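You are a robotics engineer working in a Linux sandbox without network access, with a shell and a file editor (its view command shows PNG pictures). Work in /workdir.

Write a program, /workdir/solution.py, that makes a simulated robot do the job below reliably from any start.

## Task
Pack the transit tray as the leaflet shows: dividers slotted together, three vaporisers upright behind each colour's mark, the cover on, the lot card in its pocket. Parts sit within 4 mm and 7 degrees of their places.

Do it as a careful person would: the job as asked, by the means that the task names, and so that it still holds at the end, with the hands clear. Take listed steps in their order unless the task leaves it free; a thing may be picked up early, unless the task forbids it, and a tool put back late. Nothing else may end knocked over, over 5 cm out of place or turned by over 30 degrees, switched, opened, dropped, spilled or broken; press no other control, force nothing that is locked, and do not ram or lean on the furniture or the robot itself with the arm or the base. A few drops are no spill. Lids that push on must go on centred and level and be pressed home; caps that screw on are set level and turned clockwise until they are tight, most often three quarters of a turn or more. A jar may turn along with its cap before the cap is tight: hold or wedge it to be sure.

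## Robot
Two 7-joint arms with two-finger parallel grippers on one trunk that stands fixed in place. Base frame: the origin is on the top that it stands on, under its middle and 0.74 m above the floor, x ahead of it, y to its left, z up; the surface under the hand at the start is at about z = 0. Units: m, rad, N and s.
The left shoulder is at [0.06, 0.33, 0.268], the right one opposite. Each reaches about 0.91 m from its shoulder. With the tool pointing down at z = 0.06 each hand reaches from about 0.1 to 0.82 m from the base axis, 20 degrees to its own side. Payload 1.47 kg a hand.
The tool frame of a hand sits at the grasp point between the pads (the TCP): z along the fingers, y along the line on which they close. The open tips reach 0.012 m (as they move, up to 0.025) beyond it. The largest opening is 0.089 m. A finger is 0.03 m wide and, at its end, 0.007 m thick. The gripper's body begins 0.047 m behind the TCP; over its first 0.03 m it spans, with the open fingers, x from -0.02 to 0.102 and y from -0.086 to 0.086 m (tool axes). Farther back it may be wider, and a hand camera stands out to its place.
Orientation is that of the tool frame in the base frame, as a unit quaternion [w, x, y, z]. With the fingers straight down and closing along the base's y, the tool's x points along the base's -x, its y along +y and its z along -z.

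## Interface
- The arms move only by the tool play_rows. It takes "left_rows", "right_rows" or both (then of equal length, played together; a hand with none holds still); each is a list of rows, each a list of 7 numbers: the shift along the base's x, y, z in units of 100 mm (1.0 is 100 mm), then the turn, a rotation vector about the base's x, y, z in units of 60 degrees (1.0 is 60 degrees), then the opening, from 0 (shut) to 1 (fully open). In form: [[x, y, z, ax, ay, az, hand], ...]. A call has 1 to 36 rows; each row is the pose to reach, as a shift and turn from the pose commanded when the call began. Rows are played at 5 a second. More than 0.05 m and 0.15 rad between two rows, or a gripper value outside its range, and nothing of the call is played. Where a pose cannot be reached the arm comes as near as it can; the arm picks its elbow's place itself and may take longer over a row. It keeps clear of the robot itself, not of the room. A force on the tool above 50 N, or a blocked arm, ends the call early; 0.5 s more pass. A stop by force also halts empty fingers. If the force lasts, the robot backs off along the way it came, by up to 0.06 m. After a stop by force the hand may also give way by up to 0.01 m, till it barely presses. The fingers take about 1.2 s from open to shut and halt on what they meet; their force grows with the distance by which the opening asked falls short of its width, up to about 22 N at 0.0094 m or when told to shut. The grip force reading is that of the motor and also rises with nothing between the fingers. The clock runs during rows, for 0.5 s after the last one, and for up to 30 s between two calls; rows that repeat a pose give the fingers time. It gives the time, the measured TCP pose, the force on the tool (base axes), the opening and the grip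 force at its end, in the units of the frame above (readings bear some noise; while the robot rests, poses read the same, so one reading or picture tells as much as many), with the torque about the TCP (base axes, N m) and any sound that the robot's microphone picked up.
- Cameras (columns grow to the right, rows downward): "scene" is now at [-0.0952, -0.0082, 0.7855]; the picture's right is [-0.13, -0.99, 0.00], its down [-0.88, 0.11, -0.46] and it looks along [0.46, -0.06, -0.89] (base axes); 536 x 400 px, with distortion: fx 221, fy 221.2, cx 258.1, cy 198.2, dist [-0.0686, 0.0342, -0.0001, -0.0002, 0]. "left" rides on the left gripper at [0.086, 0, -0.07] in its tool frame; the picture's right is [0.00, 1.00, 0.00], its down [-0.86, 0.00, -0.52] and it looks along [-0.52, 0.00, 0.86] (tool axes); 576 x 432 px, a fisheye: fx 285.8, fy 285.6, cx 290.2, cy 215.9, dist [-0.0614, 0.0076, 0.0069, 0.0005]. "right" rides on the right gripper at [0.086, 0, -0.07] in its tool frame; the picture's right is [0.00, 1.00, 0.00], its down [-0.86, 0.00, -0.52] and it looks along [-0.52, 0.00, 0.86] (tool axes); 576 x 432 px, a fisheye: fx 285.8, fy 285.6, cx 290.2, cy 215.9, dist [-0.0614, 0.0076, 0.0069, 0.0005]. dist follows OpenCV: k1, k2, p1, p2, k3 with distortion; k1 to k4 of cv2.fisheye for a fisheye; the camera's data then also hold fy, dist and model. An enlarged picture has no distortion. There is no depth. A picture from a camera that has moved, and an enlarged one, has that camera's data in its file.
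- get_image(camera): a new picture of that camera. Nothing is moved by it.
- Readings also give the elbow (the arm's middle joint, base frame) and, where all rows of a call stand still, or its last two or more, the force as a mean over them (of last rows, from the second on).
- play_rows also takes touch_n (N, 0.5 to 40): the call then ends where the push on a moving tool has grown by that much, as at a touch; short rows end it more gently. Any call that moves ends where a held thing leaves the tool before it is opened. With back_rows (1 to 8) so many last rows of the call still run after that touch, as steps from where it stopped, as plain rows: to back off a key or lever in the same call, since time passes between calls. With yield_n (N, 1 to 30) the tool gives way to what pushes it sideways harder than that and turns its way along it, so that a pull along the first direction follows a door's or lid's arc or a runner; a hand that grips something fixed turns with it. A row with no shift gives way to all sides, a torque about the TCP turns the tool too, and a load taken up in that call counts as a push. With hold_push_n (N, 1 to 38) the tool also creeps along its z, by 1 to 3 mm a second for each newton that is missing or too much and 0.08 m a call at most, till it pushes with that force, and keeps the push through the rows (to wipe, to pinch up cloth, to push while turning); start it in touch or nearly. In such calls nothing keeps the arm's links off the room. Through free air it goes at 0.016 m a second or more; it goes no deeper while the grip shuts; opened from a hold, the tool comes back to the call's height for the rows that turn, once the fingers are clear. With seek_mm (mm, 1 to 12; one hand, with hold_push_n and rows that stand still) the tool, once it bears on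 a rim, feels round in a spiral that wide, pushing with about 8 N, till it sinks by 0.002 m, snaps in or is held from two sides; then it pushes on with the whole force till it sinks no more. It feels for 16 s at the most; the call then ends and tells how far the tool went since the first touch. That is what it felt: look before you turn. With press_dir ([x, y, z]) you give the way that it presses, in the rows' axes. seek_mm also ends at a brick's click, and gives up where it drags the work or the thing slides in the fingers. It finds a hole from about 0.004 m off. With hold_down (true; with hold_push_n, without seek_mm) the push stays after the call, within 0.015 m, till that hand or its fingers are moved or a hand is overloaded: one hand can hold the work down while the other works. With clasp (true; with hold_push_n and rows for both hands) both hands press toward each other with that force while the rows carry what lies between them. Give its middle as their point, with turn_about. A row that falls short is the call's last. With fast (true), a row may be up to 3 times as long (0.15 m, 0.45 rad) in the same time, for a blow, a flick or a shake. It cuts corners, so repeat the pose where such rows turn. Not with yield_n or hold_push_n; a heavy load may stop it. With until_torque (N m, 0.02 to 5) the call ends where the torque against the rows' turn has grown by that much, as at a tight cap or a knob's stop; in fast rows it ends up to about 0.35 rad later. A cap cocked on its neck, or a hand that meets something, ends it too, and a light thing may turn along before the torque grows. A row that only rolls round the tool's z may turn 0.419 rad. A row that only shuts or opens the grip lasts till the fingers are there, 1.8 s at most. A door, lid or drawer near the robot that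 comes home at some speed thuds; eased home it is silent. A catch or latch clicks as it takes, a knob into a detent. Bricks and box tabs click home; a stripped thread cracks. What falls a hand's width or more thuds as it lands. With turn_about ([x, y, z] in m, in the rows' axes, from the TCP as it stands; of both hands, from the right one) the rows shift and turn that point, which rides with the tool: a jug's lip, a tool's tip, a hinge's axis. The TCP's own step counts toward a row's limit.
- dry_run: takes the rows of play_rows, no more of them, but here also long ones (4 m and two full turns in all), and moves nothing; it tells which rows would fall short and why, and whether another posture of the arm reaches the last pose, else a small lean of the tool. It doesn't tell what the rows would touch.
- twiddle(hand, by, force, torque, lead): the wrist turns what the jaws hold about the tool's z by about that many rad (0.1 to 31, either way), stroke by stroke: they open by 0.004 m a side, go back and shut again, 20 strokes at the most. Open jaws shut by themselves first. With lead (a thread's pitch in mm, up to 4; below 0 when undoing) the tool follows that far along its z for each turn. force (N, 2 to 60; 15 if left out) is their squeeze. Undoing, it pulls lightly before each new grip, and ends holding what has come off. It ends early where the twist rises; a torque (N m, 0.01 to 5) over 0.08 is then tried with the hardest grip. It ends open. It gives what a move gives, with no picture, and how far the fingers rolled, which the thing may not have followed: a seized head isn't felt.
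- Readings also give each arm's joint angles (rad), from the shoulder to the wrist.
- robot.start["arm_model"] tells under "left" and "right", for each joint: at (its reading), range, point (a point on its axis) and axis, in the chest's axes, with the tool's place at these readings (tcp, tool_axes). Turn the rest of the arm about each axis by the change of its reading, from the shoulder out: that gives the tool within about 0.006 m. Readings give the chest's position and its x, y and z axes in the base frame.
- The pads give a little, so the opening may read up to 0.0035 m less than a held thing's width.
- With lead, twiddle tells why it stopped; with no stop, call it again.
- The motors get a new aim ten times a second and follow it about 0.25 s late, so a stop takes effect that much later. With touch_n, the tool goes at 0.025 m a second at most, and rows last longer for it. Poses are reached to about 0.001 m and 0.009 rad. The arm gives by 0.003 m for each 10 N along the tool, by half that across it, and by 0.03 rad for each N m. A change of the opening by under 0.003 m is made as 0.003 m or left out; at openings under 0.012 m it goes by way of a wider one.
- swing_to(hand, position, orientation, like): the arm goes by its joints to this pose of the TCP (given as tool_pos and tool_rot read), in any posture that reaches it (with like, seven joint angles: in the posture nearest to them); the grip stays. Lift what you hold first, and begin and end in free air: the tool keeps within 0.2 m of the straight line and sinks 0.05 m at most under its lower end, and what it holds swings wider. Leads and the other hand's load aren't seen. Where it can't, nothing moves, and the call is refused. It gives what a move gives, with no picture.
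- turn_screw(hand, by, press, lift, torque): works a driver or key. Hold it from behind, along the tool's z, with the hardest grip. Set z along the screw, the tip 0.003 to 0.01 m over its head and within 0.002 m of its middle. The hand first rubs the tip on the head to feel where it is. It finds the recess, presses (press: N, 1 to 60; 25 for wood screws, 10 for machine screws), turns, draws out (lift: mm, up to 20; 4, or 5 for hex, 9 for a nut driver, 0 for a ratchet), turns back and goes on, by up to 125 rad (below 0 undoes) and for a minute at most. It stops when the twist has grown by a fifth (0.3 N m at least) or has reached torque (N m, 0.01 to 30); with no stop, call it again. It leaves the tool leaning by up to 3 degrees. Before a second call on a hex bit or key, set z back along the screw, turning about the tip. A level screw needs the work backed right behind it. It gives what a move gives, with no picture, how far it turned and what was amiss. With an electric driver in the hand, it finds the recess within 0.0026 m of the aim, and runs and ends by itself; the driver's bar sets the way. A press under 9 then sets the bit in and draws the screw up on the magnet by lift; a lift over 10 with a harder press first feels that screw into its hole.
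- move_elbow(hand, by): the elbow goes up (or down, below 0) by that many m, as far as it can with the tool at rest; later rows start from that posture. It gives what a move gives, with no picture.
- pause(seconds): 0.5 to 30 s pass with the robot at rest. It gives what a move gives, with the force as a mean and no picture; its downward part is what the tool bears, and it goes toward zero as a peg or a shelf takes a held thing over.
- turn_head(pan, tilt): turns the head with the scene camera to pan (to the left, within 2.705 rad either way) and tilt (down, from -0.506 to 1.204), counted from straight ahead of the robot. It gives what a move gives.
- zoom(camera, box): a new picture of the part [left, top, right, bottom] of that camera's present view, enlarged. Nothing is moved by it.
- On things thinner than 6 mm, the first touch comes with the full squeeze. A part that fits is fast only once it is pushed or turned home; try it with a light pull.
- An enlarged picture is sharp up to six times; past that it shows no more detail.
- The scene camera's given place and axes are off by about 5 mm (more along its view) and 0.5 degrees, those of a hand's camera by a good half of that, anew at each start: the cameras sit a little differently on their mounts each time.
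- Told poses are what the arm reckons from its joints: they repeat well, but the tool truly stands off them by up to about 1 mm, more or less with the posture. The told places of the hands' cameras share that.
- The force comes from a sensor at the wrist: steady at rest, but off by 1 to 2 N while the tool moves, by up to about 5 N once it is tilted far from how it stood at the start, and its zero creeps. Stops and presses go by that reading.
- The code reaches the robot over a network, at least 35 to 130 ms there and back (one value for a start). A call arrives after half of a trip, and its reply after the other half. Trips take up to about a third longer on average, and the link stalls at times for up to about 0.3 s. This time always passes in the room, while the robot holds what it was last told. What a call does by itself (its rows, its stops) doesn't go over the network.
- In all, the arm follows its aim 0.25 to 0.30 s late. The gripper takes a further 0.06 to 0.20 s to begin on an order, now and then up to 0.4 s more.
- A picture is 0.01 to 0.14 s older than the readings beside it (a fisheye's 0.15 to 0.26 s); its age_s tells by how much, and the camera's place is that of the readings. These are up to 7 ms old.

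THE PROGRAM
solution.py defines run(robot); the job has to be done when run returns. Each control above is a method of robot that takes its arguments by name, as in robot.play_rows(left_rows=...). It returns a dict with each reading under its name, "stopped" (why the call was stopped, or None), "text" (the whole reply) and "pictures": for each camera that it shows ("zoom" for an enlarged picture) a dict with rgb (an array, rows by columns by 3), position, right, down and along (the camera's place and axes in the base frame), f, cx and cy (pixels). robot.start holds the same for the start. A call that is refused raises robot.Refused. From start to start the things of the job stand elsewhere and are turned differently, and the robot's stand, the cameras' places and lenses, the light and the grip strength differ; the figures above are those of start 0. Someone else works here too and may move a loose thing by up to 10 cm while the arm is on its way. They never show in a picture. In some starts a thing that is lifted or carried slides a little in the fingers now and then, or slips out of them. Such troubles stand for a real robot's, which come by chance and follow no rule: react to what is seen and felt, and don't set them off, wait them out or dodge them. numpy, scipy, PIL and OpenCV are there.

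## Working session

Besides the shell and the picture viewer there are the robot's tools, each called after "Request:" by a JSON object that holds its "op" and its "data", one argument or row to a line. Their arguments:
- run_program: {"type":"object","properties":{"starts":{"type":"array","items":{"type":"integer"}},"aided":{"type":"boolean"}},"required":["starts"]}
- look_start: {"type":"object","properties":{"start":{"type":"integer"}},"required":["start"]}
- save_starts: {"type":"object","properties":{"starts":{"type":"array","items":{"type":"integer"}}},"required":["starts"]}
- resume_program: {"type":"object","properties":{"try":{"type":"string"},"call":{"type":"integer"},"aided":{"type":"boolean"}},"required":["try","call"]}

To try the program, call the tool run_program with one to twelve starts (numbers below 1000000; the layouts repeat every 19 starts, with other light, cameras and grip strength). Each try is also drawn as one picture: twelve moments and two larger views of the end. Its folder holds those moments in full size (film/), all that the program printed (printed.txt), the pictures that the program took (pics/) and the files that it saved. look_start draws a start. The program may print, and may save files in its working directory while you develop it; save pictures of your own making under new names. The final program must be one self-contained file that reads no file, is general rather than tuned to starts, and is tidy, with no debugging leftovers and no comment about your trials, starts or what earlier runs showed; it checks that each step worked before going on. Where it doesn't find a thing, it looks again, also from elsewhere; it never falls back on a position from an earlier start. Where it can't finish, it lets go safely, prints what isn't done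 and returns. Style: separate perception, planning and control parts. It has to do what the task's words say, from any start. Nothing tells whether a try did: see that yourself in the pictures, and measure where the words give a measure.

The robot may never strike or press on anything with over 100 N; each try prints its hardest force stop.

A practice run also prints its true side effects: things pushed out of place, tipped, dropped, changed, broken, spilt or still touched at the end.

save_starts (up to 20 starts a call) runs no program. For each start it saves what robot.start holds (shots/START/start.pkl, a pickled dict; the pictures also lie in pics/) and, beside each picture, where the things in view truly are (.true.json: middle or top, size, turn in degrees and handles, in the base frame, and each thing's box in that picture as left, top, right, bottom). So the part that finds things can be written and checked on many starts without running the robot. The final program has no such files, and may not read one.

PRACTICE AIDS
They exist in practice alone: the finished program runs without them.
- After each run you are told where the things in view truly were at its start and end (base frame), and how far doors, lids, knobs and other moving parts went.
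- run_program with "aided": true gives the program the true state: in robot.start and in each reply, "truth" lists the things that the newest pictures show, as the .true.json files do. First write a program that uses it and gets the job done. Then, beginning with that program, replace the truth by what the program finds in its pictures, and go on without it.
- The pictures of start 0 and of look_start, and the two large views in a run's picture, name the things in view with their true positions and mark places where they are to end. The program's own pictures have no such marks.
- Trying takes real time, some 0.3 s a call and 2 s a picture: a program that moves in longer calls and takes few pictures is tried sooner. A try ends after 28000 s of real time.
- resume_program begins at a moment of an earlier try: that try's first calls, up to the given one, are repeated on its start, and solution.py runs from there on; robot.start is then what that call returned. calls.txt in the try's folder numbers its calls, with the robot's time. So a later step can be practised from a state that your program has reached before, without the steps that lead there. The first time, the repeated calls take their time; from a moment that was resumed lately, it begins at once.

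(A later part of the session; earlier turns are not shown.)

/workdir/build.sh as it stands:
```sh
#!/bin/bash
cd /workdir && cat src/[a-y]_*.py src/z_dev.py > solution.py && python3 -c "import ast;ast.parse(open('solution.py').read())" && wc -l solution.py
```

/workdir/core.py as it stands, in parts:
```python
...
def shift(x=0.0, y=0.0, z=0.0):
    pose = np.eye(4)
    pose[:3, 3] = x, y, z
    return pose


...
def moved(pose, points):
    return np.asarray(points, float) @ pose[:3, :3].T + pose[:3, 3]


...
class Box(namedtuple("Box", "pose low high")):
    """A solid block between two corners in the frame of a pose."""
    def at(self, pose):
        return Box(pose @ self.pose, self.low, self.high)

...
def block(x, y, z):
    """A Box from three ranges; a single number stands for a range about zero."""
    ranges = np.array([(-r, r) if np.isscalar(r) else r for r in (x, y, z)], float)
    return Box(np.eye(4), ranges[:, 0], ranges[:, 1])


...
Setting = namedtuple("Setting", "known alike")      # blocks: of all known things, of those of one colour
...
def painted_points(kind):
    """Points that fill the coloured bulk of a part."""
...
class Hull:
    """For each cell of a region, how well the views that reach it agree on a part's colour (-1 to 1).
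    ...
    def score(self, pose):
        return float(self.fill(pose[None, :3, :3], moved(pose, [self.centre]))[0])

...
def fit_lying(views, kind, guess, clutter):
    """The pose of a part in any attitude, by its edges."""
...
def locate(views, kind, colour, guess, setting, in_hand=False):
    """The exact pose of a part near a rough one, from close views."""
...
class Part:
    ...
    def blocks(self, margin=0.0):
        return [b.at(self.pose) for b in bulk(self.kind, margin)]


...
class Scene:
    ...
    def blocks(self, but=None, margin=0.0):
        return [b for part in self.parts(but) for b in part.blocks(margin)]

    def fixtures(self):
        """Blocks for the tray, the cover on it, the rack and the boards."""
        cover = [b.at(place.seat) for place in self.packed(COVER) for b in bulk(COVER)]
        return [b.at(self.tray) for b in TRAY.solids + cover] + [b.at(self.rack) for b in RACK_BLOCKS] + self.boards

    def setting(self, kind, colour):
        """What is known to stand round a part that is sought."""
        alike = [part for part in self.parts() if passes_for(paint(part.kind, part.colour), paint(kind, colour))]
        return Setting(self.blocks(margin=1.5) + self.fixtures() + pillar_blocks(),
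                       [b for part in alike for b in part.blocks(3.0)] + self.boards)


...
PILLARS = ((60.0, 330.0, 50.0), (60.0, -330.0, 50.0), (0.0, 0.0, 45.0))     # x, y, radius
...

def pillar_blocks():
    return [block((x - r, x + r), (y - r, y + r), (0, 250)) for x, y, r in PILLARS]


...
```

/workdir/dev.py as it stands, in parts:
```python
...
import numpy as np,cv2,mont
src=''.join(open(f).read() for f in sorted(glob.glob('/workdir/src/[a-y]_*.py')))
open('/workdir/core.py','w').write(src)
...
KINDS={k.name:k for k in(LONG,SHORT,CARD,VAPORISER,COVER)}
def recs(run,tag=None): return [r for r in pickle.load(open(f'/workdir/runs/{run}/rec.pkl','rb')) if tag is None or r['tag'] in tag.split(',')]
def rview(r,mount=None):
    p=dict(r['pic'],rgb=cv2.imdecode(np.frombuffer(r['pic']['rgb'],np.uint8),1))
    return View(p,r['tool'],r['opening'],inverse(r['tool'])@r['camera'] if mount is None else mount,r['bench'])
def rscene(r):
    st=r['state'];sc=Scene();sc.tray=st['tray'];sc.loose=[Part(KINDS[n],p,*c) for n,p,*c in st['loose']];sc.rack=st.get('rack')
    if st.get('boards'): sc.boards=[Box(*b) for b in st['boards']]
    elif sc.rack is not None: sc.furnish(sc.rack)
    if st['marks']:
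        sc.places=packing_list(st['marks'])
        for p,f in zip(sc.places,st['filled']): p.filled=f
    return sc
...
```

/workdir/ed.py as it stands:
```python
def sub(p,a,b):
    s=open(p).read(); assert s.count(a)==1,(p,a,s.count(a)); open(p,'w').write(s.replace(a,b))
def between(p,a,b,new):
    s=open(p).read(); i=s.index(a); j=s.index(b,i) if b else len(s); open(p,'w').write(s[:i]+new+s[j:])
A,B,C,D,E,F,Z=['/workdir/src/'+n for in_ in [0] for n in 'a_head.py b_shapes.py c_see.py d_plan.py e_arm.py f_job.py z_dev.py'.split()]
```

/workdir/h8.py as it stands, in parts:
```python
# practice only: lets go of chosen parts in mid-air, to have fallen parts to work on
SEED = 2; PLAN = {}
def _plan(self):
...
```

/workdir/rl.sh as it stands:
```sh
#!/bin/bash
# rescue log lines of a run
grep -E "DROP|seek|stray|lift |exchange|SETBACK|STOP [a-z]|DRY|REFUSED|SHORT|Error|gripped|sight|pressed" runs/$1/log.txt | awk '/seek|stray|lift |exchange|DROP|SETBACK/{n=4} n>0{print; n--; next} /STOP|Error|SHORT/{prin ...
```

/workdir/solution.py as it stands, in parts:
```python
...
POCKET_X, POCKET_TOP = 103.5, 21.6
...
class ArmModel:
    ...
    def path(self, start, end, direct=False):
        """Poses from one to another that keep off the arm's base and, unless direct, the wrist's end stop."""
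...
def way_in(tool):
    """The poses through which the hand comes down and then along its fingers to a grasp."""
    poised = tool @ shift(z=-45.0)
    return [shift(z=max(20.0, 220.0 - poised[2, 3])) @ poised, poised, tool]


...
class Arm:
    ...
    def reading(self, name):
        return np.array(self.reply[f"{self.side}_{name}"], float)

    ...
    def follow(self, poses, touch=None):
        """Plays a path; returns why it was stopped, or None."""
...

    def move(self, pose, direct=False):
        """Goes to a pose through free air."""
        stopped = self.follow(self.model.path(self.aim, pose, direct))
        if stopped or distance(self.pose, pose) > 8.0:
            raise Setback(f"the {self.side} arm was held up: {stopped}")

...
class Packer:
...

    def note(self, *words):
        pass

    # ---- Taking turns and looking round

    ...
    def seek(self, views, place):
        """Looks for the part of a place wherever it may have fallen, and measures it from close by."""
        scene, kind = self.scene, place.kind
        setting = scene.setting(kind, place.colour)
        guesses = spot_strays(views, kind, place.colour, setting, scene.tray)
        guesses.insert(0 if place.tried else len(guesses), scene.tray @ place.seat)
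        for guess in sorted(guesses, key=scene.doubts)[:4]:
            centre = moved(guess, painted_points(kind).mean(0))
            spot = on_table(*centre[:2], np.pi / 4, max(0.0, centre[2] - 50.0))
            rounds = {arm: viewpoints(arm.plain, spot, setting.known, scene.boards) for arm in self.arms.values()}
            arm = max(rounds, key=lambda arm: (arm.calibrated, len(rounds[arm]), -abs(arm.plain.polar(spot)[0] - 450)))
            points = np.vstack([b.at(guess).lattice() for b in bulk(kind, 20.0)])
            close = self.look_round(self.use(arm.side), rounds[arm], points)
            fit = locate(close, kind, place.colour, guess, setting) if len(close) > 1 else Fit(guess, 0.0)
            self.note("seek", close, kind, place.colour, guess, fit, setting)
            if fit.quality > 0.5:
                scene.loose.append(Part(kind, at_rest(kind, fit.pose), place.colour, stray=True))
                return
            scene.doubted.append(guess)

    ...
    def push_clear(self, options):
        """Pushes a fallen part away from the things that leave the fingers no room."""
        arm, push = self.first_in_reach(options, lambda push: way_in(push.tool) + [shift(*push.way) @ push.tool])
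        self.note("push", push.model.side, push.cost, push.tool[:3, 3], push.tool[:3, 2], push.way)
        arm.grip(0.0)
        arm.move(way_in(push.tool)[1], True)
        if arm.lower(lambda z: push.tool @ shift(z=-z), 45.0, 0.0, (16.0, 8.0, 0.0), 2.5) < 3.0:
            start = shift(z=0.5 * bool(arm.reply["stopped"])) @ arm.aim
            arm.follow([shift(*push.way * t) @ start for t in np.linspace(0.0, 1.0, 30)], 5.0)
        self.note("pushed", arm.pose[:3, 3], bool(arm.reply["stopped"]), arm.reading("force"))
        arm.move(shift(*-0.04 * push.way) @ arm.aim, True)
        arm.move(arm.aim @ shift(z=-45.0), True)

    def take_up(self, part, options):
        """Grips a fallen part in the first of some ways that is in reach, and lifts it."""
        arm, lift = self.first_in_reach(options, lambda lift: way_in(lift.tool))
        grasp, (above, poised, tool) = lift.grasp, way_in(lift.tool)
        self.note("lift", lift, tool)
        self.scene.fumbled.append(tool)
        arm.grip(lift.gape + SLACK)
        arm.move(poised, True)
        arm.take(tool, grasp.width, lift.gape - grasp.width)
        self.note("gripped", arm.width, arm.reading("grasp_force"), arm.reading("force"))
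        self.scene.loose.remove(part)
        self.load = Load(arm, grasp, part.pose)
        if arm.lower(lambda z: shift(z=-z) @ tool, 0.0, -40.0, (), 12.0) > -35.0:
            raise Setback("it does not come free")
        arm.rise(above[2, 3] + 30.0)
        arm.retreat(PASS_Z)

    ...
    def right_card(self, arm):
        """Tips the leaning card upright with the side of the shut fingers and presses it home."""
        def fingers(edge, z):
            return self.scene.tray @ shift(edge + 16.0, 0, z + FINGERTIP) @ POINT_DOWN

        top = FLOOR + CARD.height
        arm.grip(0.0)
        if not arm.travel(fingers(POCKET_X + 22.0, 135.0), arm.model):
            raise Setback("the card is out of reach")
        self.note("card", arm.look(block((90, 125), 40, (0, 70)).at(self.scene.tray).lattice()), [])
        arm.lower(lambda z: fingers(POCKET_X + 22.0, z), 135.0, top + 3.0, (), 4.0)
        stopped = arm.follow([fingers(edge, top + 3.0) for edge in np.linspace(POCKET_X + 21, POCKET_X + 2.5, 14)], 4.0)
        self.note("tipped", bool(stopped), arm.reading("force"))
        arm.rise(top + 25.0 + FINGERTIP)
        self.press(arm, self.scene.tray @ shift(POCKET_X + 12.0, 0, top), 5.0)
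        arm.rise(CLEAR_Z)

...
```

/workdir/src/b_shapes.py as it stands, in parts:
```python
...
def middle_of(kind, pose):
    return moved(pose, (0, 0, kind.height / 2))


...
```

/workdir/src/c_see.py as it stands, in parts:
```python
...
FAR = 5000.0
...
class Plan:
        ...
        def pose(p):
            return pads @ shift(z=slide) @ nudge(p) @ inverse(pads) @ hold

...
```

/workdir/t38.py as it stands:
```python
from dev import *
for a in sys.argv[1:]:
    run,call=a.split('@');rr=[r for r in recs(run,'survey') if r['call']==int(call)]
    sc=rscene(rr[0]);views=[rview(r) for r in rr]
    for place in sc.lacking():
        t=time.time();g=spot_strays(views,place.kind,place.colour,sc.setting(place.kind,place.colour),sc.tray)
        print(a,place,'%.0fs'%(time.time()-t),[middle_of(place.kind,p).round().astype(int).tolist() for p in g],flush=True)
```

```bash
cd /workdir; cat > e41.py <<'E'
from ed import *
sub(D,'''def pillar_blocks():
    return [block((x - r, x + r), (y - r, y + r), (0, 250)) for x, y, r in PILLARS]''','''def pillar_blocks(margin=0.0):
    return [block(r + margin, r + margin, (0, 250 + 5 * margin)).at(shift(x, y)) for x, y, r in PILLARS]''')
sub(D,'''        return Setting(self.blocks(margin=1.5) + self.fixtures() + pillar_blocks(),
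                       [b for part in alike for b in part.blocks(3.0)] + self.boards)''','''        return Setting(self.blocks(margin=1.5) + self.fixtures() + pillar_blocks(),
                       [b for part in alike for b in part.blocks(3.0)] + self.boards + pillar_blocks(25.0))''')
E
python3 e41.py; python3 t38.py 027_start6@623 027_start6@888 027_start13@623; python3 t32.py; for s in 1 4 5 15; do echo "== $s"; ./rl.sh 027_start$s 170 | grep -v "sight\|gripped\|pressed" | head -42; done
```

```text
027_start6@623 white vaporiser 7s [[293, -241, 168], [404, -274, 17], [288, -239, 94], [281, -257, 112], [101, 219, 13], [330, 239, 94], [61, 219, 13]]
027_start6@888 white vaporiser 6s [[170, -329, 18], [403, -274, 17], [143, 220, 13], [59, 219, 13], [330, 240, 94]]
027_start13@623 orange vaporiser 4s [[327, -207, 12]]
027_start13@623 white vaporiser 6s [[408, -100, 14], [421, -255, 21], [60, 219, 11], [146, 218, 10]]
015_start38 vaporiser *0.79 *0.80 3s
016_start75 vaporiser *0.96 *0.96 0.01 0.53 *0.95 0.00 0.05 0.14 0.05 0.05 4s
010_start20 long divider 0.03 *0.62 *0.62 *0.62 *0.61 4s
010_start26 long divider *0.62 *0.62 *0.62 -0.13 -0.07 4s
010_start36 short divider *0.88 0.50 0.50 *0.88 *0.88 4s
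021_start0 long divider 0.03 *0.48 *0.48 *0.41 0.00 -0.18 4s
021_start0 short divider *0.91 0.22 *0.91 *0.89 4s
021_start0 vaporiser *0.89 *0.89 3s
021_start14 long divider *0.83 *0.83 0.22 *0.83 0.00 0.15 4s
021_start9 long divider *0.83 *0.83 0.13 *0.83 0.16 4s
021_start3 long divider 0.06 -0.03 *0.42 *0.42 *0.42 -0.04 -0.02 0.26 4s
== 1
[  96  155.2] DROPPED long divider at [331.  -60.1 155.1]
[  96  155.2] SETBACK practice drop
[ 181  304.9]   lowered STOP at [-0.   0.1  0.5 -0.1 -0.1 -0. ] F [-0.8 -0.5  0.4] T [ 5.1 -5.1 -0. ] w 2.4
[ 305  534.6]   lowered STOP at [-1.3 -0.6  0.8 -0.1  0.3  0. ] F [-0.5 -0.3  0.2] T [ 3.  -4.5  0. ] w 10.8
[ 326  571.7]   lowered STOP at [0.5 0.3 0.4 0.1 0.  0.1] F [-0.3 -0.2  0.4] T [-3.1  0.4  0. ] w 10.8
[ 347  609.2]   lowered STOP at [-0.1 -1.   1.   0.  -0.1  0.1] F [0.2 0.  0.1] T [-2.4  1.6  0. ] w 10.8
[ 452  787.6]   lowered STOP at [-0.7  0.2  0.3  0.2  0.1  0.1] F [-0.4 -0.2 -0.1] T [ 3.9 -9.4  1. ] w 10.8
[ 472  815.4] DROPPED white vaporiser at [204.7  27.1 155.5]
[ 472  815.4] SETBACK practice drop
[ 524  897.0] seek white vaporiser 4 mid [117.1   5.2  11.1] z [-0.98, 0.22, 0.01] from guess 9 mm 12 deg q 0.55 ('TRUE', [0.9, 0.8, 0.9], 'tilt', 90, 'vs 89')
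[ 524  897.0] stray white vaporiser 0 inf 7.2
[ 589 1024.2] seek white vaporiser 4 mid [131.4  67.8  11.4] z [-0.97, 0.22, 0.01] from guess 9 mm 7 deg q 0.50 ('TRUE', [0.6, 1.2, 0.6], 'tilt', 90, 'vs 89')
[ 589 1024.2] stray white vaporiser 20 3.0 inf
[ 595 1039.3] lift left 0.0 cost 3.0 w 38.0 gape 38.0 at [125.7  69.1 167. ] z 29 tilt 0 tips [ 0.  -7.8 60.5] dir [ 0. -1.  0.]
[ 602 1054.8] exchange cost 0.0 w 10.6 tips [ 0. -0. 99.] dir [ 0. -0. -1.] giver [310.   28.3 313.6] [ 0.  -0.7 -0.7] taker [ 0.   0.7 -0.7]
[ 614 1067.6] seek white vaporiser 2 mid [310.7  18.5 298.6] z [0.01, -0.71, 0.7] from guess 2 mm 1 deg q 0.81 ('TRUE', [0.3, 1.5, -0.6], 'tilt', 45, 'vs 46')
[ 630 1100.5]   lowered STOP at [ 1.5 -0.5  1.   0.1 -0.2  0.1] F [-0.1 -0.1  0.1] T [-2.7 -1.6 -1. ] w 10.8
[ 651 1137.2]   lowered STOP at [ 0.   0.5  1.1  0.1 -0.2 -0.2] F [ 0.5 -0.2  0.4] T [ 3.9  5.9 -1. ] w 10.8
[ 672 1175.4]   lowered STOP at [-0.3 -0.5  1.5 -0.1  0.2 -0.1] F [-0.3  0.1  0.4] T [-5.7 -2.2 -1. ] w 10.8
[ 724 1274.5] DROP verdict denied
[ 724 1274.5] SETBACK it is not seen in its place
[ 752 1309.9] SETBACK no arm can take it to its place
[ 779 1346.4] SETBACK no arm can take it to its place
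[ 806 1383.1] SETBACK no arm can take it to its place
[ 833 1419.2] SETBACK no arm can take it to its place
[ 860 1458.5] SETBACK no arm can take it to its place
[ 887 1495.6] SETBACK no arm can take it to its place
[ 914 1533.9] SETBACK no arm can take it to its place
== 4
[ 228  381.6] DROPPED short divider at [412.8 -53.  155.1]
[ 228  381.6] SETBACK practice drop
[ 263  438.2] SETBACK it is not where it was
[ 315  519.9] seek  short divider 4 mid [432.8 -74.3  38.4] z [0.56, -0.52, 0.64] from guess 1 mm 2 deg q 0.95 ('TRUE', [0.2, -0.7, -0.4], 'tilt', 50, 'vs 50')
[ 315  519.9] stray short divider 73 5.3 inf
[ 320  531.3] lift right 0.0 cost 5.3 w 46.0 gape 46.0 at [427.4 -42.5  70.7] z 69 tilt 51 tips [38.6 -2.7 23. ] dir [-0. -1.  0.]
[ 327  546.5] exchange cost 0.8 w 2.6 tips [ 0.  0. 29.] dir [ 0.  0. -1.] giver [284.4  -7.2 325.6] [ 0.4  0.6 -0.7] taker [-0.3 -0.6 -0.7]
[ 343  563.8] seek  short divider 3 mid [327.3 -13.8 313.1] z [0.3, 0.64, 0.7] from guess 1 mm 1 deg q 0.88 ('TRUE', [-0.3, -0.2, -0.1], 'tilt', 45, 'vs 45')
[ 392  653.5]   lowered STOP at [ 0.2  0.3  0.8 -0.1  0.1 -0.2] F [ 0.1 -0.1  0.5] T [-2.  -0.1  0. ] w 10.8
[ 413  689.6]   lowered STOP at [ 0.8  0.8  0.6  0.  -0.2  0.1] F [-0.   0.1  0.7] T [-3.4  6.8  1. ] w 10.8
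[ 434  723.2]   lowered STOP at [-0.1 -0.6  0.3 -0.1 -0.2  0.1] F [0.4 0.1 0.7] T [ 1.2 -3.9 -0. ] w 10.8
[ 455  758.2]   lowered STOP at [-0.6 -0.3  0.9  0.   0.1 -0.2] F [ 0.  -0.1  0.4] T [ 0.2 -3.   0. ] w 10.8
[ 475  782.6] DROPPED orange vaporiser at [ 89.2  94.5 155.2]
[ 475  782.6] SETBACK practice drop
[ 520  871.3]   lowered STOP at [-0.5 -0.1  0.9  0.1  0.1 -0.2] F [-0.1 -0.1  0. ] T [ 2.4 -5.9  0. ] w 10.8
[ 541  904.8]   lowered STOP at [-0.1  0.2  0.5  0.1 -0.2  0.3] F [ 0.  -0.2  0. ] T [ 5.5 -7.7  1. ] w 10.8
[ 625 1044.9]   lowered STOP at [ 1.2  0.9  0.4  0.3 -0.2  0.2] F [-0.1  0.5  0.1] T [-4.1  0.7  1. ] w 10.8
[ 646 1081.2]   lowered STOP at [ 0.1 -0.6  0.9 -0.2  0.1  0. ] F [ 0.  -0.2  0.1] T [ 0.6  6.1 -0. ] w 10.8
[ 668 1124.4]   lowered STOP at [-0.3  0.1  0.4 -0.  -0.1  0.2] F [ 0.  -0.1  0.2] T [0.9 1.1 1. ] w 10.8
[ 698 1177.5] DROP verdict denied
[ 698 1177.5] SETBACK it is not seen in its place
[ 726 1210.8] SETBACK no arm can take it to its place
[ 760 1258.6] SETBACK it is not where it was
[ 808 1326.1] seek  cover 4 mid [ 373.  -648.5   35.2] z [-0.01, -0.04, 1.0] from guess 58 mm 3 deg q 0.00
[ 832 1357.2] seek  cover 4 mid [ 306.1 -847.2  -24.8] z [-0.01, 0.01, 1.0] from guess 71 mm 100 deg q 0.00
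[ 857 1389.4] seek  cover 4 mid [ 257.3 -398.5  -25.5] z [0.0, -0.02, 1.0] from guess 68 mm 97 deg q 0.00
[ 877 1415.5] seek  cover 4 mid [ 391.6 -701.7   25.6] z [0.02, -0.03, 1.0] from guess 161 mm 147 deg q 0.00
[ 877 1415.5] SETBACK it can't be found
[ 924 1479.2] seek  cover 4 mid [231.9 -37.9  83. ] z [-0.0, 0.0, 1.0] from guess 2 mm 2 deg q 0.68
[ 938 1512.5] DRY ['right_rows'] right hand would fall short: row 1, 2, 3, 4 (row 1: joint 1, 6 at its end (1 is at the shoulder); short by 0.038 m and 0.0 rad; another p
[ 943 1521.8] DRY ['right_rows'] right hand would fall short: row 1, 2, 3, 4 (row 1: joint 1, 6 at its end (1 is at the shoulder); short by 0.038 m and 0.0 rad; another p
[ 952 1537.8] SETBACK it is not where it was
[1004 1604.7] seek  lot card 4 mid [447.4 -46.4  30.4] z [0.08, 0.0, 1.0] from guess 5 mm 177 deg q 0.97 ('TRUE', [-0.4, -0.6, -0.4], 'tilt', 4, 'vs 4')
[1004 1604.7] stray lot card 120 0.2 inf
[1007 1610.5] lift right 0.0 cost 0.2 w 2.4 gape 2.4 at [450.7 -46.3 -88.3] z 74 tilt 4 tips [ 0. -0. 45.] dir [ 0. -0. -1.]
[1014 1625.3] REFUSED swing_to it found no way there; nothing moved
== 5
[ 191  309.4] STOP play_rows stopped in row 6 (right hand): the held thing left the tool; the commanded pose is now the measured one
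[ 191  309.4] SETBACK the right arm was held up: stopped in row 6 (right hand): the held thing left the tool; the commanded pose is now the measured one
[ 267  436.2] DROPPED short divider at [446.9 -75.8 155.2]
[ 267  436.2] SETBACK practice drop
[ 319  517.7] seek  short divider 4 mid [431.  -49.9  19. ] z [-0.85, 0.53, -0.01] from guess 1 mm 179 deg q 0.96 ('TRUE', [-1.0, -0.1, -0.0], 'tilt', 90, 'vs 90')
[ 319  517.7] stray short divider 28 3.5 inf
[ 325  532.0] lift left 0.0 cost 3.5 w 46.0 gape 46.0 at [ 451.5  -17.2 -122.3] z 36 tilt 0 tips [38.6  8.  23. ] dir [0. 1. 0.]
[ 332  548.6] exchange cost 0.0 w 2.6 tips [ 0.  0. 29.] dir [ 0.  0. -1.] giver [290.4  16.8 326.4] [-0.  -0.7 -0.7] taker [-0.   0.7 -0.7]
[ 348  565.5] seek  short divider 3 mid [329.7   4.5 310.4] z [0.05, -0.71, 0.71] from guess 2 mm 3 deg q 0.92 ('TRUE', [0.3, 0.5, -0.4], 'tilt', 45, 'vs 45')
[ 397  654.7]   lowered STOP at [-0.1  0.6  0.5 -0.  -0.2 -0.1] F [0.3 0.1 0.7] T [-4.6  2.2  0. ] w 10.8
[ 418  685.1] DROPPED pink vaporiser at [258.5  70.1 155.5]
[ 418  685.1] SETBACK practice drop
[ 470  762.8] seek pink vaporiser 4 mid [223.8 137.4  18.5] z [-0.52, 0.85, -0.0] from guess 1 mm 5 deg q 0.78 ('TRUE', [0.2, -0.4, 0.5], 'tilt', 90, 'vs 90')
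[ 496  802.8] seek teal vaporiser 4 mid [266.9 326.4  11.8] z [0.31, 0.95, 0.0] from guess 3 mm 7 deg q 0.70
[ 522  840.6] seek teal vaporiser 4 mid [282.  219.9  11.4] z [0.2, 0.98, 0.0] from guess 7 mm 26 deg q 0.75
[ 522  840.6] stray pink vaporiser 0 inf 37.5
[ 522  840.6] stray teal vaporiser 113 3.6 inf
[ 528  864.5] lift left 2.8 cost 3.6 w 38.0 gape 38.0 at [263.8 317.2  71.7] z 29 tilt 0 tips [ 0.   7.8 45. ] dir [0. 1. 0.]
[ 535  879.7] exchange cost 0.0 w 10.6 tips [ 0.  0. 99.] dir [ 0.  0. -1.] giver [310.   33.8 308.1] [ 0.  -0.7 -0.7] taker [ 0.   0.7 -0.7]
[ 535  879.7] REFUSED swing_to it found no way there; nothing moved
[ 549  900.4] seek teal vaporiser 2 mid [309.9  15.7 301.4] z [-0.0, -0.71, 0.7] from guess 2 mm 0 deg q 0.90
[ 569  939.0] stray pink vaporiser 0 inf 37.5
[ 569  939.0] stray teal vaporiser 34 3.6 inf
[ 574  952.5] lift right 0.0 cost 3.6 w 38.0 gape 38.0 at [286.3 240.8  78.5] z 29 tilt 0 tips [ 0.   7.8 76. ] dir [0. 1. 0.]
[ 581  967.8] exchange cost 0.5 w 10.6 tips [ 0. -0. 99.] dir [ 0. -0. -1.] giver [310.  -22.8 319.1] [ 0.   0.7 -0.7] taker [ 0.  -0.7 -0.7]
[ 593  981.0] seek teal vaporiser 2 mid [310.  -26.3 293.6] z [-0.0, 0.71, 0.7] from guess 2 mm 0 deg q 0.83
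[ 609 1012.4]   lowered STOP at [ 0.1  0.1  0.8 -0.  -0.2  0.2] F [-1.  -0.7 -0.2] T [10.1 -8.8 -3. ] w 10.8
[ 613 1015.8] stray pink vaporiser 0 inf 38.0
[ 630 1055.0]   lowered STOP at [ 0.3  0.7  0.6  0.2 -0.1 -0.1] F [-0.7 -0.7  0.1] T [11.1 -4.9 -3. ] w 10.8
[ 634 1058.7] stray pink vaporiser 4 14.9 38.0
[ 655 1102.0] DROP verdict denied
[ 655 1102.0] SETBACK it is not seen in its place
[ 707 1180.8] seek pink vaporiser 4 mid [223.9 137.5  18.3] z [-0.52, 0.85, 0.0] from guess 1 mm 4 deg q 0.81 ('TRUE', [0.1, -0.5, 0.7], 'tilt', 90, 'vs 90')
[ 733 1221.2] seek orange vaporiser 4 mid [226.4 -35.2  59.4] z [0.0, 0.0, 1.0] from guess 2 mm 1 deg q 0.17 ('TRUE', [0.6, 1.2, -0.4], 'tilt', 0, 'vs 0')
[ 733 1221.2] stray pink vaporiser 20 6.0 inf
[ 738 1231.2] lift left 0.0 cost 6.0 w 24.0 gape 24.0 at [205.5 151.2 121.6] z 45 tilt 18 tips [-2.9  0.  76. ] dir [1. 0. 0.]
[ 745 1246.5] exchange cost 0.5 w 10.6 tips [ 0. -0. 99.] dir [ 0. -0. -1.] giver [310.   26.6 322.9] [ 0.  -0.7 -0.7] taker [ 0.   0.7 -0.7]
[ 761 1265.3] seek pink vaporiser 3 mid [310.   24.7 287.9] z [-0.0, -0.71, 0.7] from guess 3 mm 1 deg q 0.86 ('TRUE', [-0.0, 0.3, 0.1], 'tilt', 45, 'vs 45')
[ 777 1299.3]   lowered STOP at [ 0.5 -0.4  0.7 -0.1 -0.3 -0.1] F [ 0.3 -0.4  0.6] T [-0.8 -7.   1. ] w 10.8
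[ 798 1325.3]   lowered STOP at [  0.9  -0.2 109.9  -0.    0.   -0. ] F [0.4 0.3 1. ] T [-6.   4.6 -0. ] w 10.8
[ 799 1326.5] STOP play_rows stopped in row 3 (right hand): the force on the tool passed its limit at 57 N (the readings are from after the stop); the commanded pose is n
[ 799 1326.5] SETBACK the right arm was held up: stopped in row 3 (right hand): the force on the tool passed its limit at 57 N (the readings are from after the stop); the
== 15
[  94  160.8]   lowered STOP at [-0.2  0.1  0.5  0.1  0.1  0.1] F [0.8 0.6 0.6] T [-4.1  7.2 -2. ] w 2.4
[ 127  215.8]   lowered STOP at [-0.2  0.2  0.1 -0.1 -0.  -0.1] F [-0.4  0.2 -0.1] T [ 1.6 -5.8  2. ] w 2.4
[ 151  254.8] DROPPED short divider at [ 320.7 -267.1  155.3]
[ 151  254.8] SETBACK practice drop
[ 204  340.3] seek  short divider 4 mid [ 325.9 -348.7    1.1] z [0.76, -0.65, -0.01] from guess 1 mm 179 deg q 0.94 ('TRUE', [0.1, -0.3, -0.1], 'tilt', 90, 'vs 90')
[ 204  340.3] stray short divider 12 7.5 inf
[ 209  350.4] lift right 0.0 cost 7.5 w 46.0 gape 46.0 at [ 351.1 -319.4   49.3] z 23 tilt 0 tips [-38.6   2.7  23. ] dir [0. 1. 0.]
[ 216  365.4] exchange cost 3.1 w 2.6 tips [ 0.  0. 21.] dir [0. 0. 1.] giver [329.1 -17.2 327. ] [-0.   0.7 -0.7] taker [-0.  -0.7 -0.7]
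[ 232  383.8] seek  short divider 3 mid [289.4  -1.8 313.1] z [-0.05, -0.71, -0.71] from guess 1 mm 0 deg q 0.93 ('TRUE', [-0.4, -0.2, 0.9], 'tilt', 135, 'vs 135')
[ 239  399.9] exchange cost 0.8 w 2.6 tips [ 0. -0. 29.] dir [ 0. -0. -1.] giver [310.   28.7 330. ] [ 0. -1.  0.] taker [ 0.  1. -0.]
[ 244  405.7] DRY ['right_rows'] right hand would fall short: row 2 (row 2: the arm would meet the robot's body; short by 0.051 m and 0.244 rad; no clear posture reaches 
[ 252  412.0] seek  short divider 2 mid [309.6   2.  330.6] z [0.0, -1.0, 0.0] from guess 1 mm 0 deg q 0.94 ('TRUE', [0.4, -0.0, -0.6], 'tilt', 90, 'vs 90')
[ 260  428.8] REFUSED swing_to it found no way there; nothing moved
[ 261  428.8] DRY ['right_rows'] right hand would fall short: row 3, 4, 5, 6, 7 (row 3: the arm would meet the robot's body; short by 0.026 m and 0.209 rad; another postu
[ 279  455.4] SHORT right hand out of reach, approached as far as the arm can: row 7 (row 7: the arm would meet the robot's body; short by 0.004 m and 0.0 rad)
[ 370  623.5]   lowered STOP at [-0.2  0.9  0.2 -0.1  0.1 -0.2] F [-0.2 -0.3  0.3] T [-1.3 -9.8 -2. ] w 10.9
[ 390  650.4] DROPPED pink vaporiser at [ 332.4 -180.7  155. ]
[ 390  650.4] SETBACK practice drop
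[ 442  735.7] seek pink vaporiser 4 mid [ 265.8 -149.9   18.7] z [-0.62, 0.79, -0.0] from guess 8 mm 15 deg q 0.75 ('TRUE', [0.2, -0.1, 0.3], 'tilt', 90, 'vs 90')
[ 467  770.0] seek teal vaporiser 4 mid [258.1 -95.2  17. ] z [-0.79, 0.61, 0.01] from guess 2 mm 23 deg q 0.74
[ 467  770.0] stray pink vaporiser 2 7.4 inf
[ 468  775.2] REFUSED swing_to it found no way there; nothing moved
[ 469  775.2] DRY ['left_rows'] left hand would fall short: row 5 (row 5: the arm would meet the other arm; short by 0.005 m and 0.122 rad; no clear posture reaches the l
[ 475  786.6] lift right 2.8 cost 10.1 w 24.0 gape 24.0 at [ 253.  -152.5  128.1] z 44 tilt 25 tips [ 2.9  0.  60.5] dir [-1.  0. -0.]
[ 482  801.9] exchange cost 0.3 w 10.6 tips [ 0. -0. 99.] dir [ 0. -0. -1.] giver [310.  -32.1 317.4] [ 0.   0.7 -0.7] taker [ 0.  -0.7 -0.7]
[ 482  801.9] REFUSED swing_to it found no way there; nothing moved
[ 499  819.9] seek pink vaporiser 3 mid [310.1 -16.9 293.3] z [0.0, 0.71, 0.71] from guess 0 mm 1 deg q 0.88 ('TRUE', [-0.1, -0.1, -0.3], 'tilt', 45, 'vs 45')
[ 519  861.5] stray teal vaporiser 0 inf inf
[ 525  881.4] DRY ['right_rows'] right hand would fall short: row 6 (row 6: the arm would meet the robot's body; short by 0.037 m and 0.035 rad; another posture of the ar
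[ 541  913.1]   lowered STOP at [ 0.   0.3  0.3  0.2 -0.1  0.1] F [ 0.8 -0.1  0.6] T [ 5.1 18.2 -4. ] w 10.9
[ 545  916.7] stray teal vaporiser 0 inf inf
[ 562  954.3]   lowered STOP at [-0.1  0.2  0.6  0.  -0.1  0.1] F [-1.   0.5  0.1] T [-10.  -22.7  -4. ] w 10.9
[ 566  957.7] stray teal vaporiser 1 10.0 23.0
[ 583 1000.1]   lowered STOP at [ 0.1  0.   0.6 -0.1 -0.1  0.2] F [-0.8  0.3  0.2] T [-11.3 -14.8  -1. ] w 10.9
[ 587 1003.7] stray teal vaporiser 1 10.0 23.0
[ 592 1020.6] DRY ['right_rows'] right hand would fall short: row 1, 2 (row 1: joint 1 at its end (1 is at the shoulder); short by 0.047 m and 0.017 rad; another posture 
[ 609 1053.4]   lowered STOP at [-0.2  0.2  0.9 -0.   0.1  0. ] F [-1.2  0.6  0.3] T [-13.7 -28.   -5. ] w 10.9
[ 613 1056.8] stray teal vaporiser 1 10.0 12.4
[ 630 1104.9]   lowered STOP at [-0.2  0.6  0.5  0.3  0.1  0.1] F [-1.3  0.4  0.2] T [ -7.5 -24.1  -4. ] w 10.9
[ 634 1108.3] stray teal vaporiser 1 10.0 10.8
[ 651 1155.8]   lowered STOP at [-0.6  0.5  0.2  0.2  0.1 -0.1] F [-1.   0.5  0.5] T [ -8.1 -22.2  -2. ] w 10.9
[ 655 1159.2] stray teal vaporiser 1 10.0 10.8
```

```bash
cd /workdir; cat > t39.py <<'E'
from dev import *
for a in sys.argv[1:]:
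    run,call=a.split('@');rr=[r for r in recs(run,'seek') if r['call']==int(call)]
    r=rr[0];sc=rscene(r);V=[rview(x) for x in rr];kind=KINDS[r['kind']]
    for v,x in zip(V,rr): v.hand+=[Box(*b) for b in x['extra']]
    inhand=bool(r['extra']);S=Setting([],[]) if inhand else sc.setting(kind,r['colour'])
    f=locate(V,kind,r['colour'],r['guess'],S,inhand)
    pts=painted_points(kind);c=moved(r['guess'],pts.mean(0));reach=np.ptp(pts,axis=0).max()/2+35
    H=Hull(V,kind,r['colour'],S,Box(np.eye(4),np.maximum(c-reach,(-FAR,-FAR,-2.5)),c+reach),2.5)
    print(a,middle_of(kind,f.pose),f.pose[:3,2],'q %.2f hull %.2f edge %.2f'%(f.quality,H.score(f.pose),fit_lying(V,kind,f.pose,S.known).quality))
E
python3 t39.py 027_start5@733 027_start13@743 027_start13@761 027_start1@524 027_start1@589; grep -h "seek" runs/027_start{9,21}/log.txt | cut -c1-190
```

```text
027_start5@733 [226.39 -35.22  59.36] [0. 0. 1.] q 0.85 hull 0.65 edge 0.85
027_start13@743 [325.28  -3.98 314.15] [ 1.   -0.01 -0.07] q 0.57 hull 0.65 edge 0.57
027_start13@761 [315.22 -32.06 294.6 ] [ 0.22 -0.81 -0.54] q 0.38 hull 0.46 edge 0.37
027_start1@524 [117.07   5.21  11.09] [-0.98  0.22  0.01] q 0.55 hull 0.82 edge 0.54
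027_start1@589 [131.35  67.75  11.4 ] [-0.97  0.22  0.01] q 0.50 hull 0.93 edge 0.52
[ 314  524.0] seek  short divider 4 mid [435.8 -58.2  41.3] z [0.0, -0.0, 1.0] from guess 3 mm 167 deg q 0.92 ('TRUE', [0.2, 1.2, -0.3], 'tilt', 0, 'vs 0')
[ 654 1113.2] seek teal vaporiser 4 mid [164.5 104.   11.5] z [-0.11, 0.99, 0.0] from guess 4 mm 5 deg q 0.73
[ 683 1165.5] seek teal vaporiser 3 mid [309.9   8.7 309.2] z [-0.0, -0.71, 0.7] from guess 1 mm 1 deg q 0.85
[ 198  340.3] seek  long divider 4 mid [228.1 -57.   27.1] z [-0.0, -0.0, 1.0] from guess 2 mm 0 deg q 0.87 ('TRUE', [27.9, 6.0, -0.1], 'tilt', 0, 'vs 0')
[ 309  542.2] seek  short divider 4 mid [337.8 -79.2  20.2] z [-0.74, 0.36, 0.56] from guess 1 mm 5 deg q 0.91 ('TRUE', [0.2, 0.2, -0.2], 'tilt', 56, 'vs 56')
[ 374  662.1] seek  short divider 4 mid [338.9 -81.5  16.4] z [-0.75, 0.27, 0.61] from guess 2 mm 3 deg q 0.92 ('TRUE', [0.1, -0.5, -0.4], 'tilt', 52, 'vs 53')
[ 436  781.8] seek  short divider 3 mid [310.    3.3 314.1] z [0.01, -0.7, 0.72] from guess 2 mm 1 deg q 0.84 ('TRUE', [-0.0, -0.3, -0.1], 'tilt', 44, 'vs 44')
[ 459  818.5] seek  short divider 3 mid [310.8 -10.  304.7] z [0.0, -0.7, 0.71] from guess 1 mm 0 deg q 0.94 ('TRUE', [-0.8, -0.0, 0.3], 'tilt', 44, 'vs 45')
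[ 768 1362.3] seek white vaporiser 4 mid [306.9 223.1  11.4] z [0.36, 0.93, 0.0] from guess 5 mm 15 deg q 0.67 ('TRUE', [-0.9, -0.1, 0.6], 'tilt', 90, 'vs 90')
[ 796 1406.9] seek white vaporiser 3 mid [310.   -4.  313.2] z [0.0, 0.71, 0.71] from guess 1 mm 0 deg q 0.88 ('TRUE', [-0.0, -0.0, -0.2], 'tilt', 45, 'vs 45')
[1011 1767.9] seek  lot card 4 mid [ 470.6 -114.    15.9] z [0.44, 0.84, 0.33] from guess 2 mm 177 deg q 0.75 ('TRUE', [-0.6, -0.0, 1.1], 'tilt', 68, 'vs 71')
[1034 1802.0] seek  lot card 2 mid [309.7 -15.1 297. ] z [-0.01, 0.7, 0.72] from guess 6 mm 180 deg q 0.88 ('TRUE', [0.3, 0.1, 0.0], 'tilt', 44, 'vs 44')
[1048 1819.5] seek  lot card 2 mid [317.  -13.9 300.5] z [-0.34, 0.62, 0.71] from guess 1 mm 0 deg q 0.99 ('TRUE', [0.0, -0.1, -0.5], 'tilt', 45, 'vs 45')
```

```bash
cd /workdir; cat > e42.py <<'E'
from ed import *
sub(F,'if fit.quality > 0.5:\n                scene.loose','if fit.quality > 0.4:\n                scene.loose')
sub(E,'''    def move(self, pose, direct=False):
        """Goes to a pose through free air."""
        stopped = self.follow(self.model.path(self.aim, pose, direct))''','''    def move(self, pose, direct=False, touch=None):
        """Goes to a pose through free air; with touch, it feels for what may be in the way."""
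        stopped = self.follow(self.model.path(self.aim, pose, direct), touch)''')
sub(F,'arm.move(way_in(push.tool)[1], True)','arm.move(way_in(push.tool)[1], True, 8.0)')
sub(F,'arm.move(poised, True)','arm.move(poised, True, 8.0)')
E
python3 e42.py; cat > final.py <<'E'
"""builds the final solution.py: the sources without the recorder's calls"""
import glob,re,ast,sys
s='\n\n\n'.join(open(f).read().strip('\n') for f in sorted(glob.glob('/workdir/src/[a-y]_*.py')))+'\n'
s=s.replace('''    def note(self, *words):
        pass

''','')
s=re.sub(r'^ *self\.note\(.*\)\n','',s,flags=re.M)
assert 'note(' not in s
ast.parse(s)
open(sys.argv[1] if len(sys.argv)>1 else '/workdir/solution.py','w').write(s)
print(len(s.split('\n')),'lines; long:',[(k+1,len(l)) for k,l in enumerate(s.split('\n')) if len(l)>120])
T=ast.parse(s)
for f in ast.walk(T):
    if isinstance(f,ast.FunctionDef):
        st={n.id for n in ast.walk(f) if isinstance(n,ast.Name) and isinstance(n.ctx,ast.Store)}|{a.arg for a in f.args.args}
        ld={n.id for n in ast.walk(f) if isinstance(n,ast.Name) and isinstance(n.ctx,ast.Load)}
        if st-ld-{'_','self'}: print('unused in',f.name,st-ld-{'_','self'})
names=[n.name for n in ast.walk(T) if isinstance(n,(ast.FunctionDef,ast.ClassDef))]+[t.id for n in T.body if isinstance(n,ast.Assign) for x in n.targets for t in ast.walk(x) if isinstance(t,ast.Name)]
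print('once:',[n for n in names if len(re.findall(r'\b%s\b'%n,s))<2])
E
python3 final.py v/final_try.py
```

```text
2304 lines; long: []
unused in right_card {'stopped'}
once: ['run', '__str__']
```

```bash
cd /workdir; cat > e43.py <<'E'
from ed import *
sub(F,'''        stopped = arm.follow([fingers(edge, top + 3.0) for edge in np.linspace(POCKET_X + 21, POCKET_X + 2.5, 14)], 4.0)
        self.note("tipped", bool(stopped), arm.reading("force"))''','''        arm.follow([fingers(edge, top + 3.0) for edge in np.linspace(POCKET_X + 21, POCKET_X + 2.5, 14)], 4.0)
        self.note("tipped", bool(arm.reply["stopped"]), arm.reading("force"))''')
E
python3 e43.py; sed -i 's/^SEED = 2/SEED = 3/' h8.py; ./build.sh; cat h8.py >> solution.py
```

```text
2466 solution.py
```

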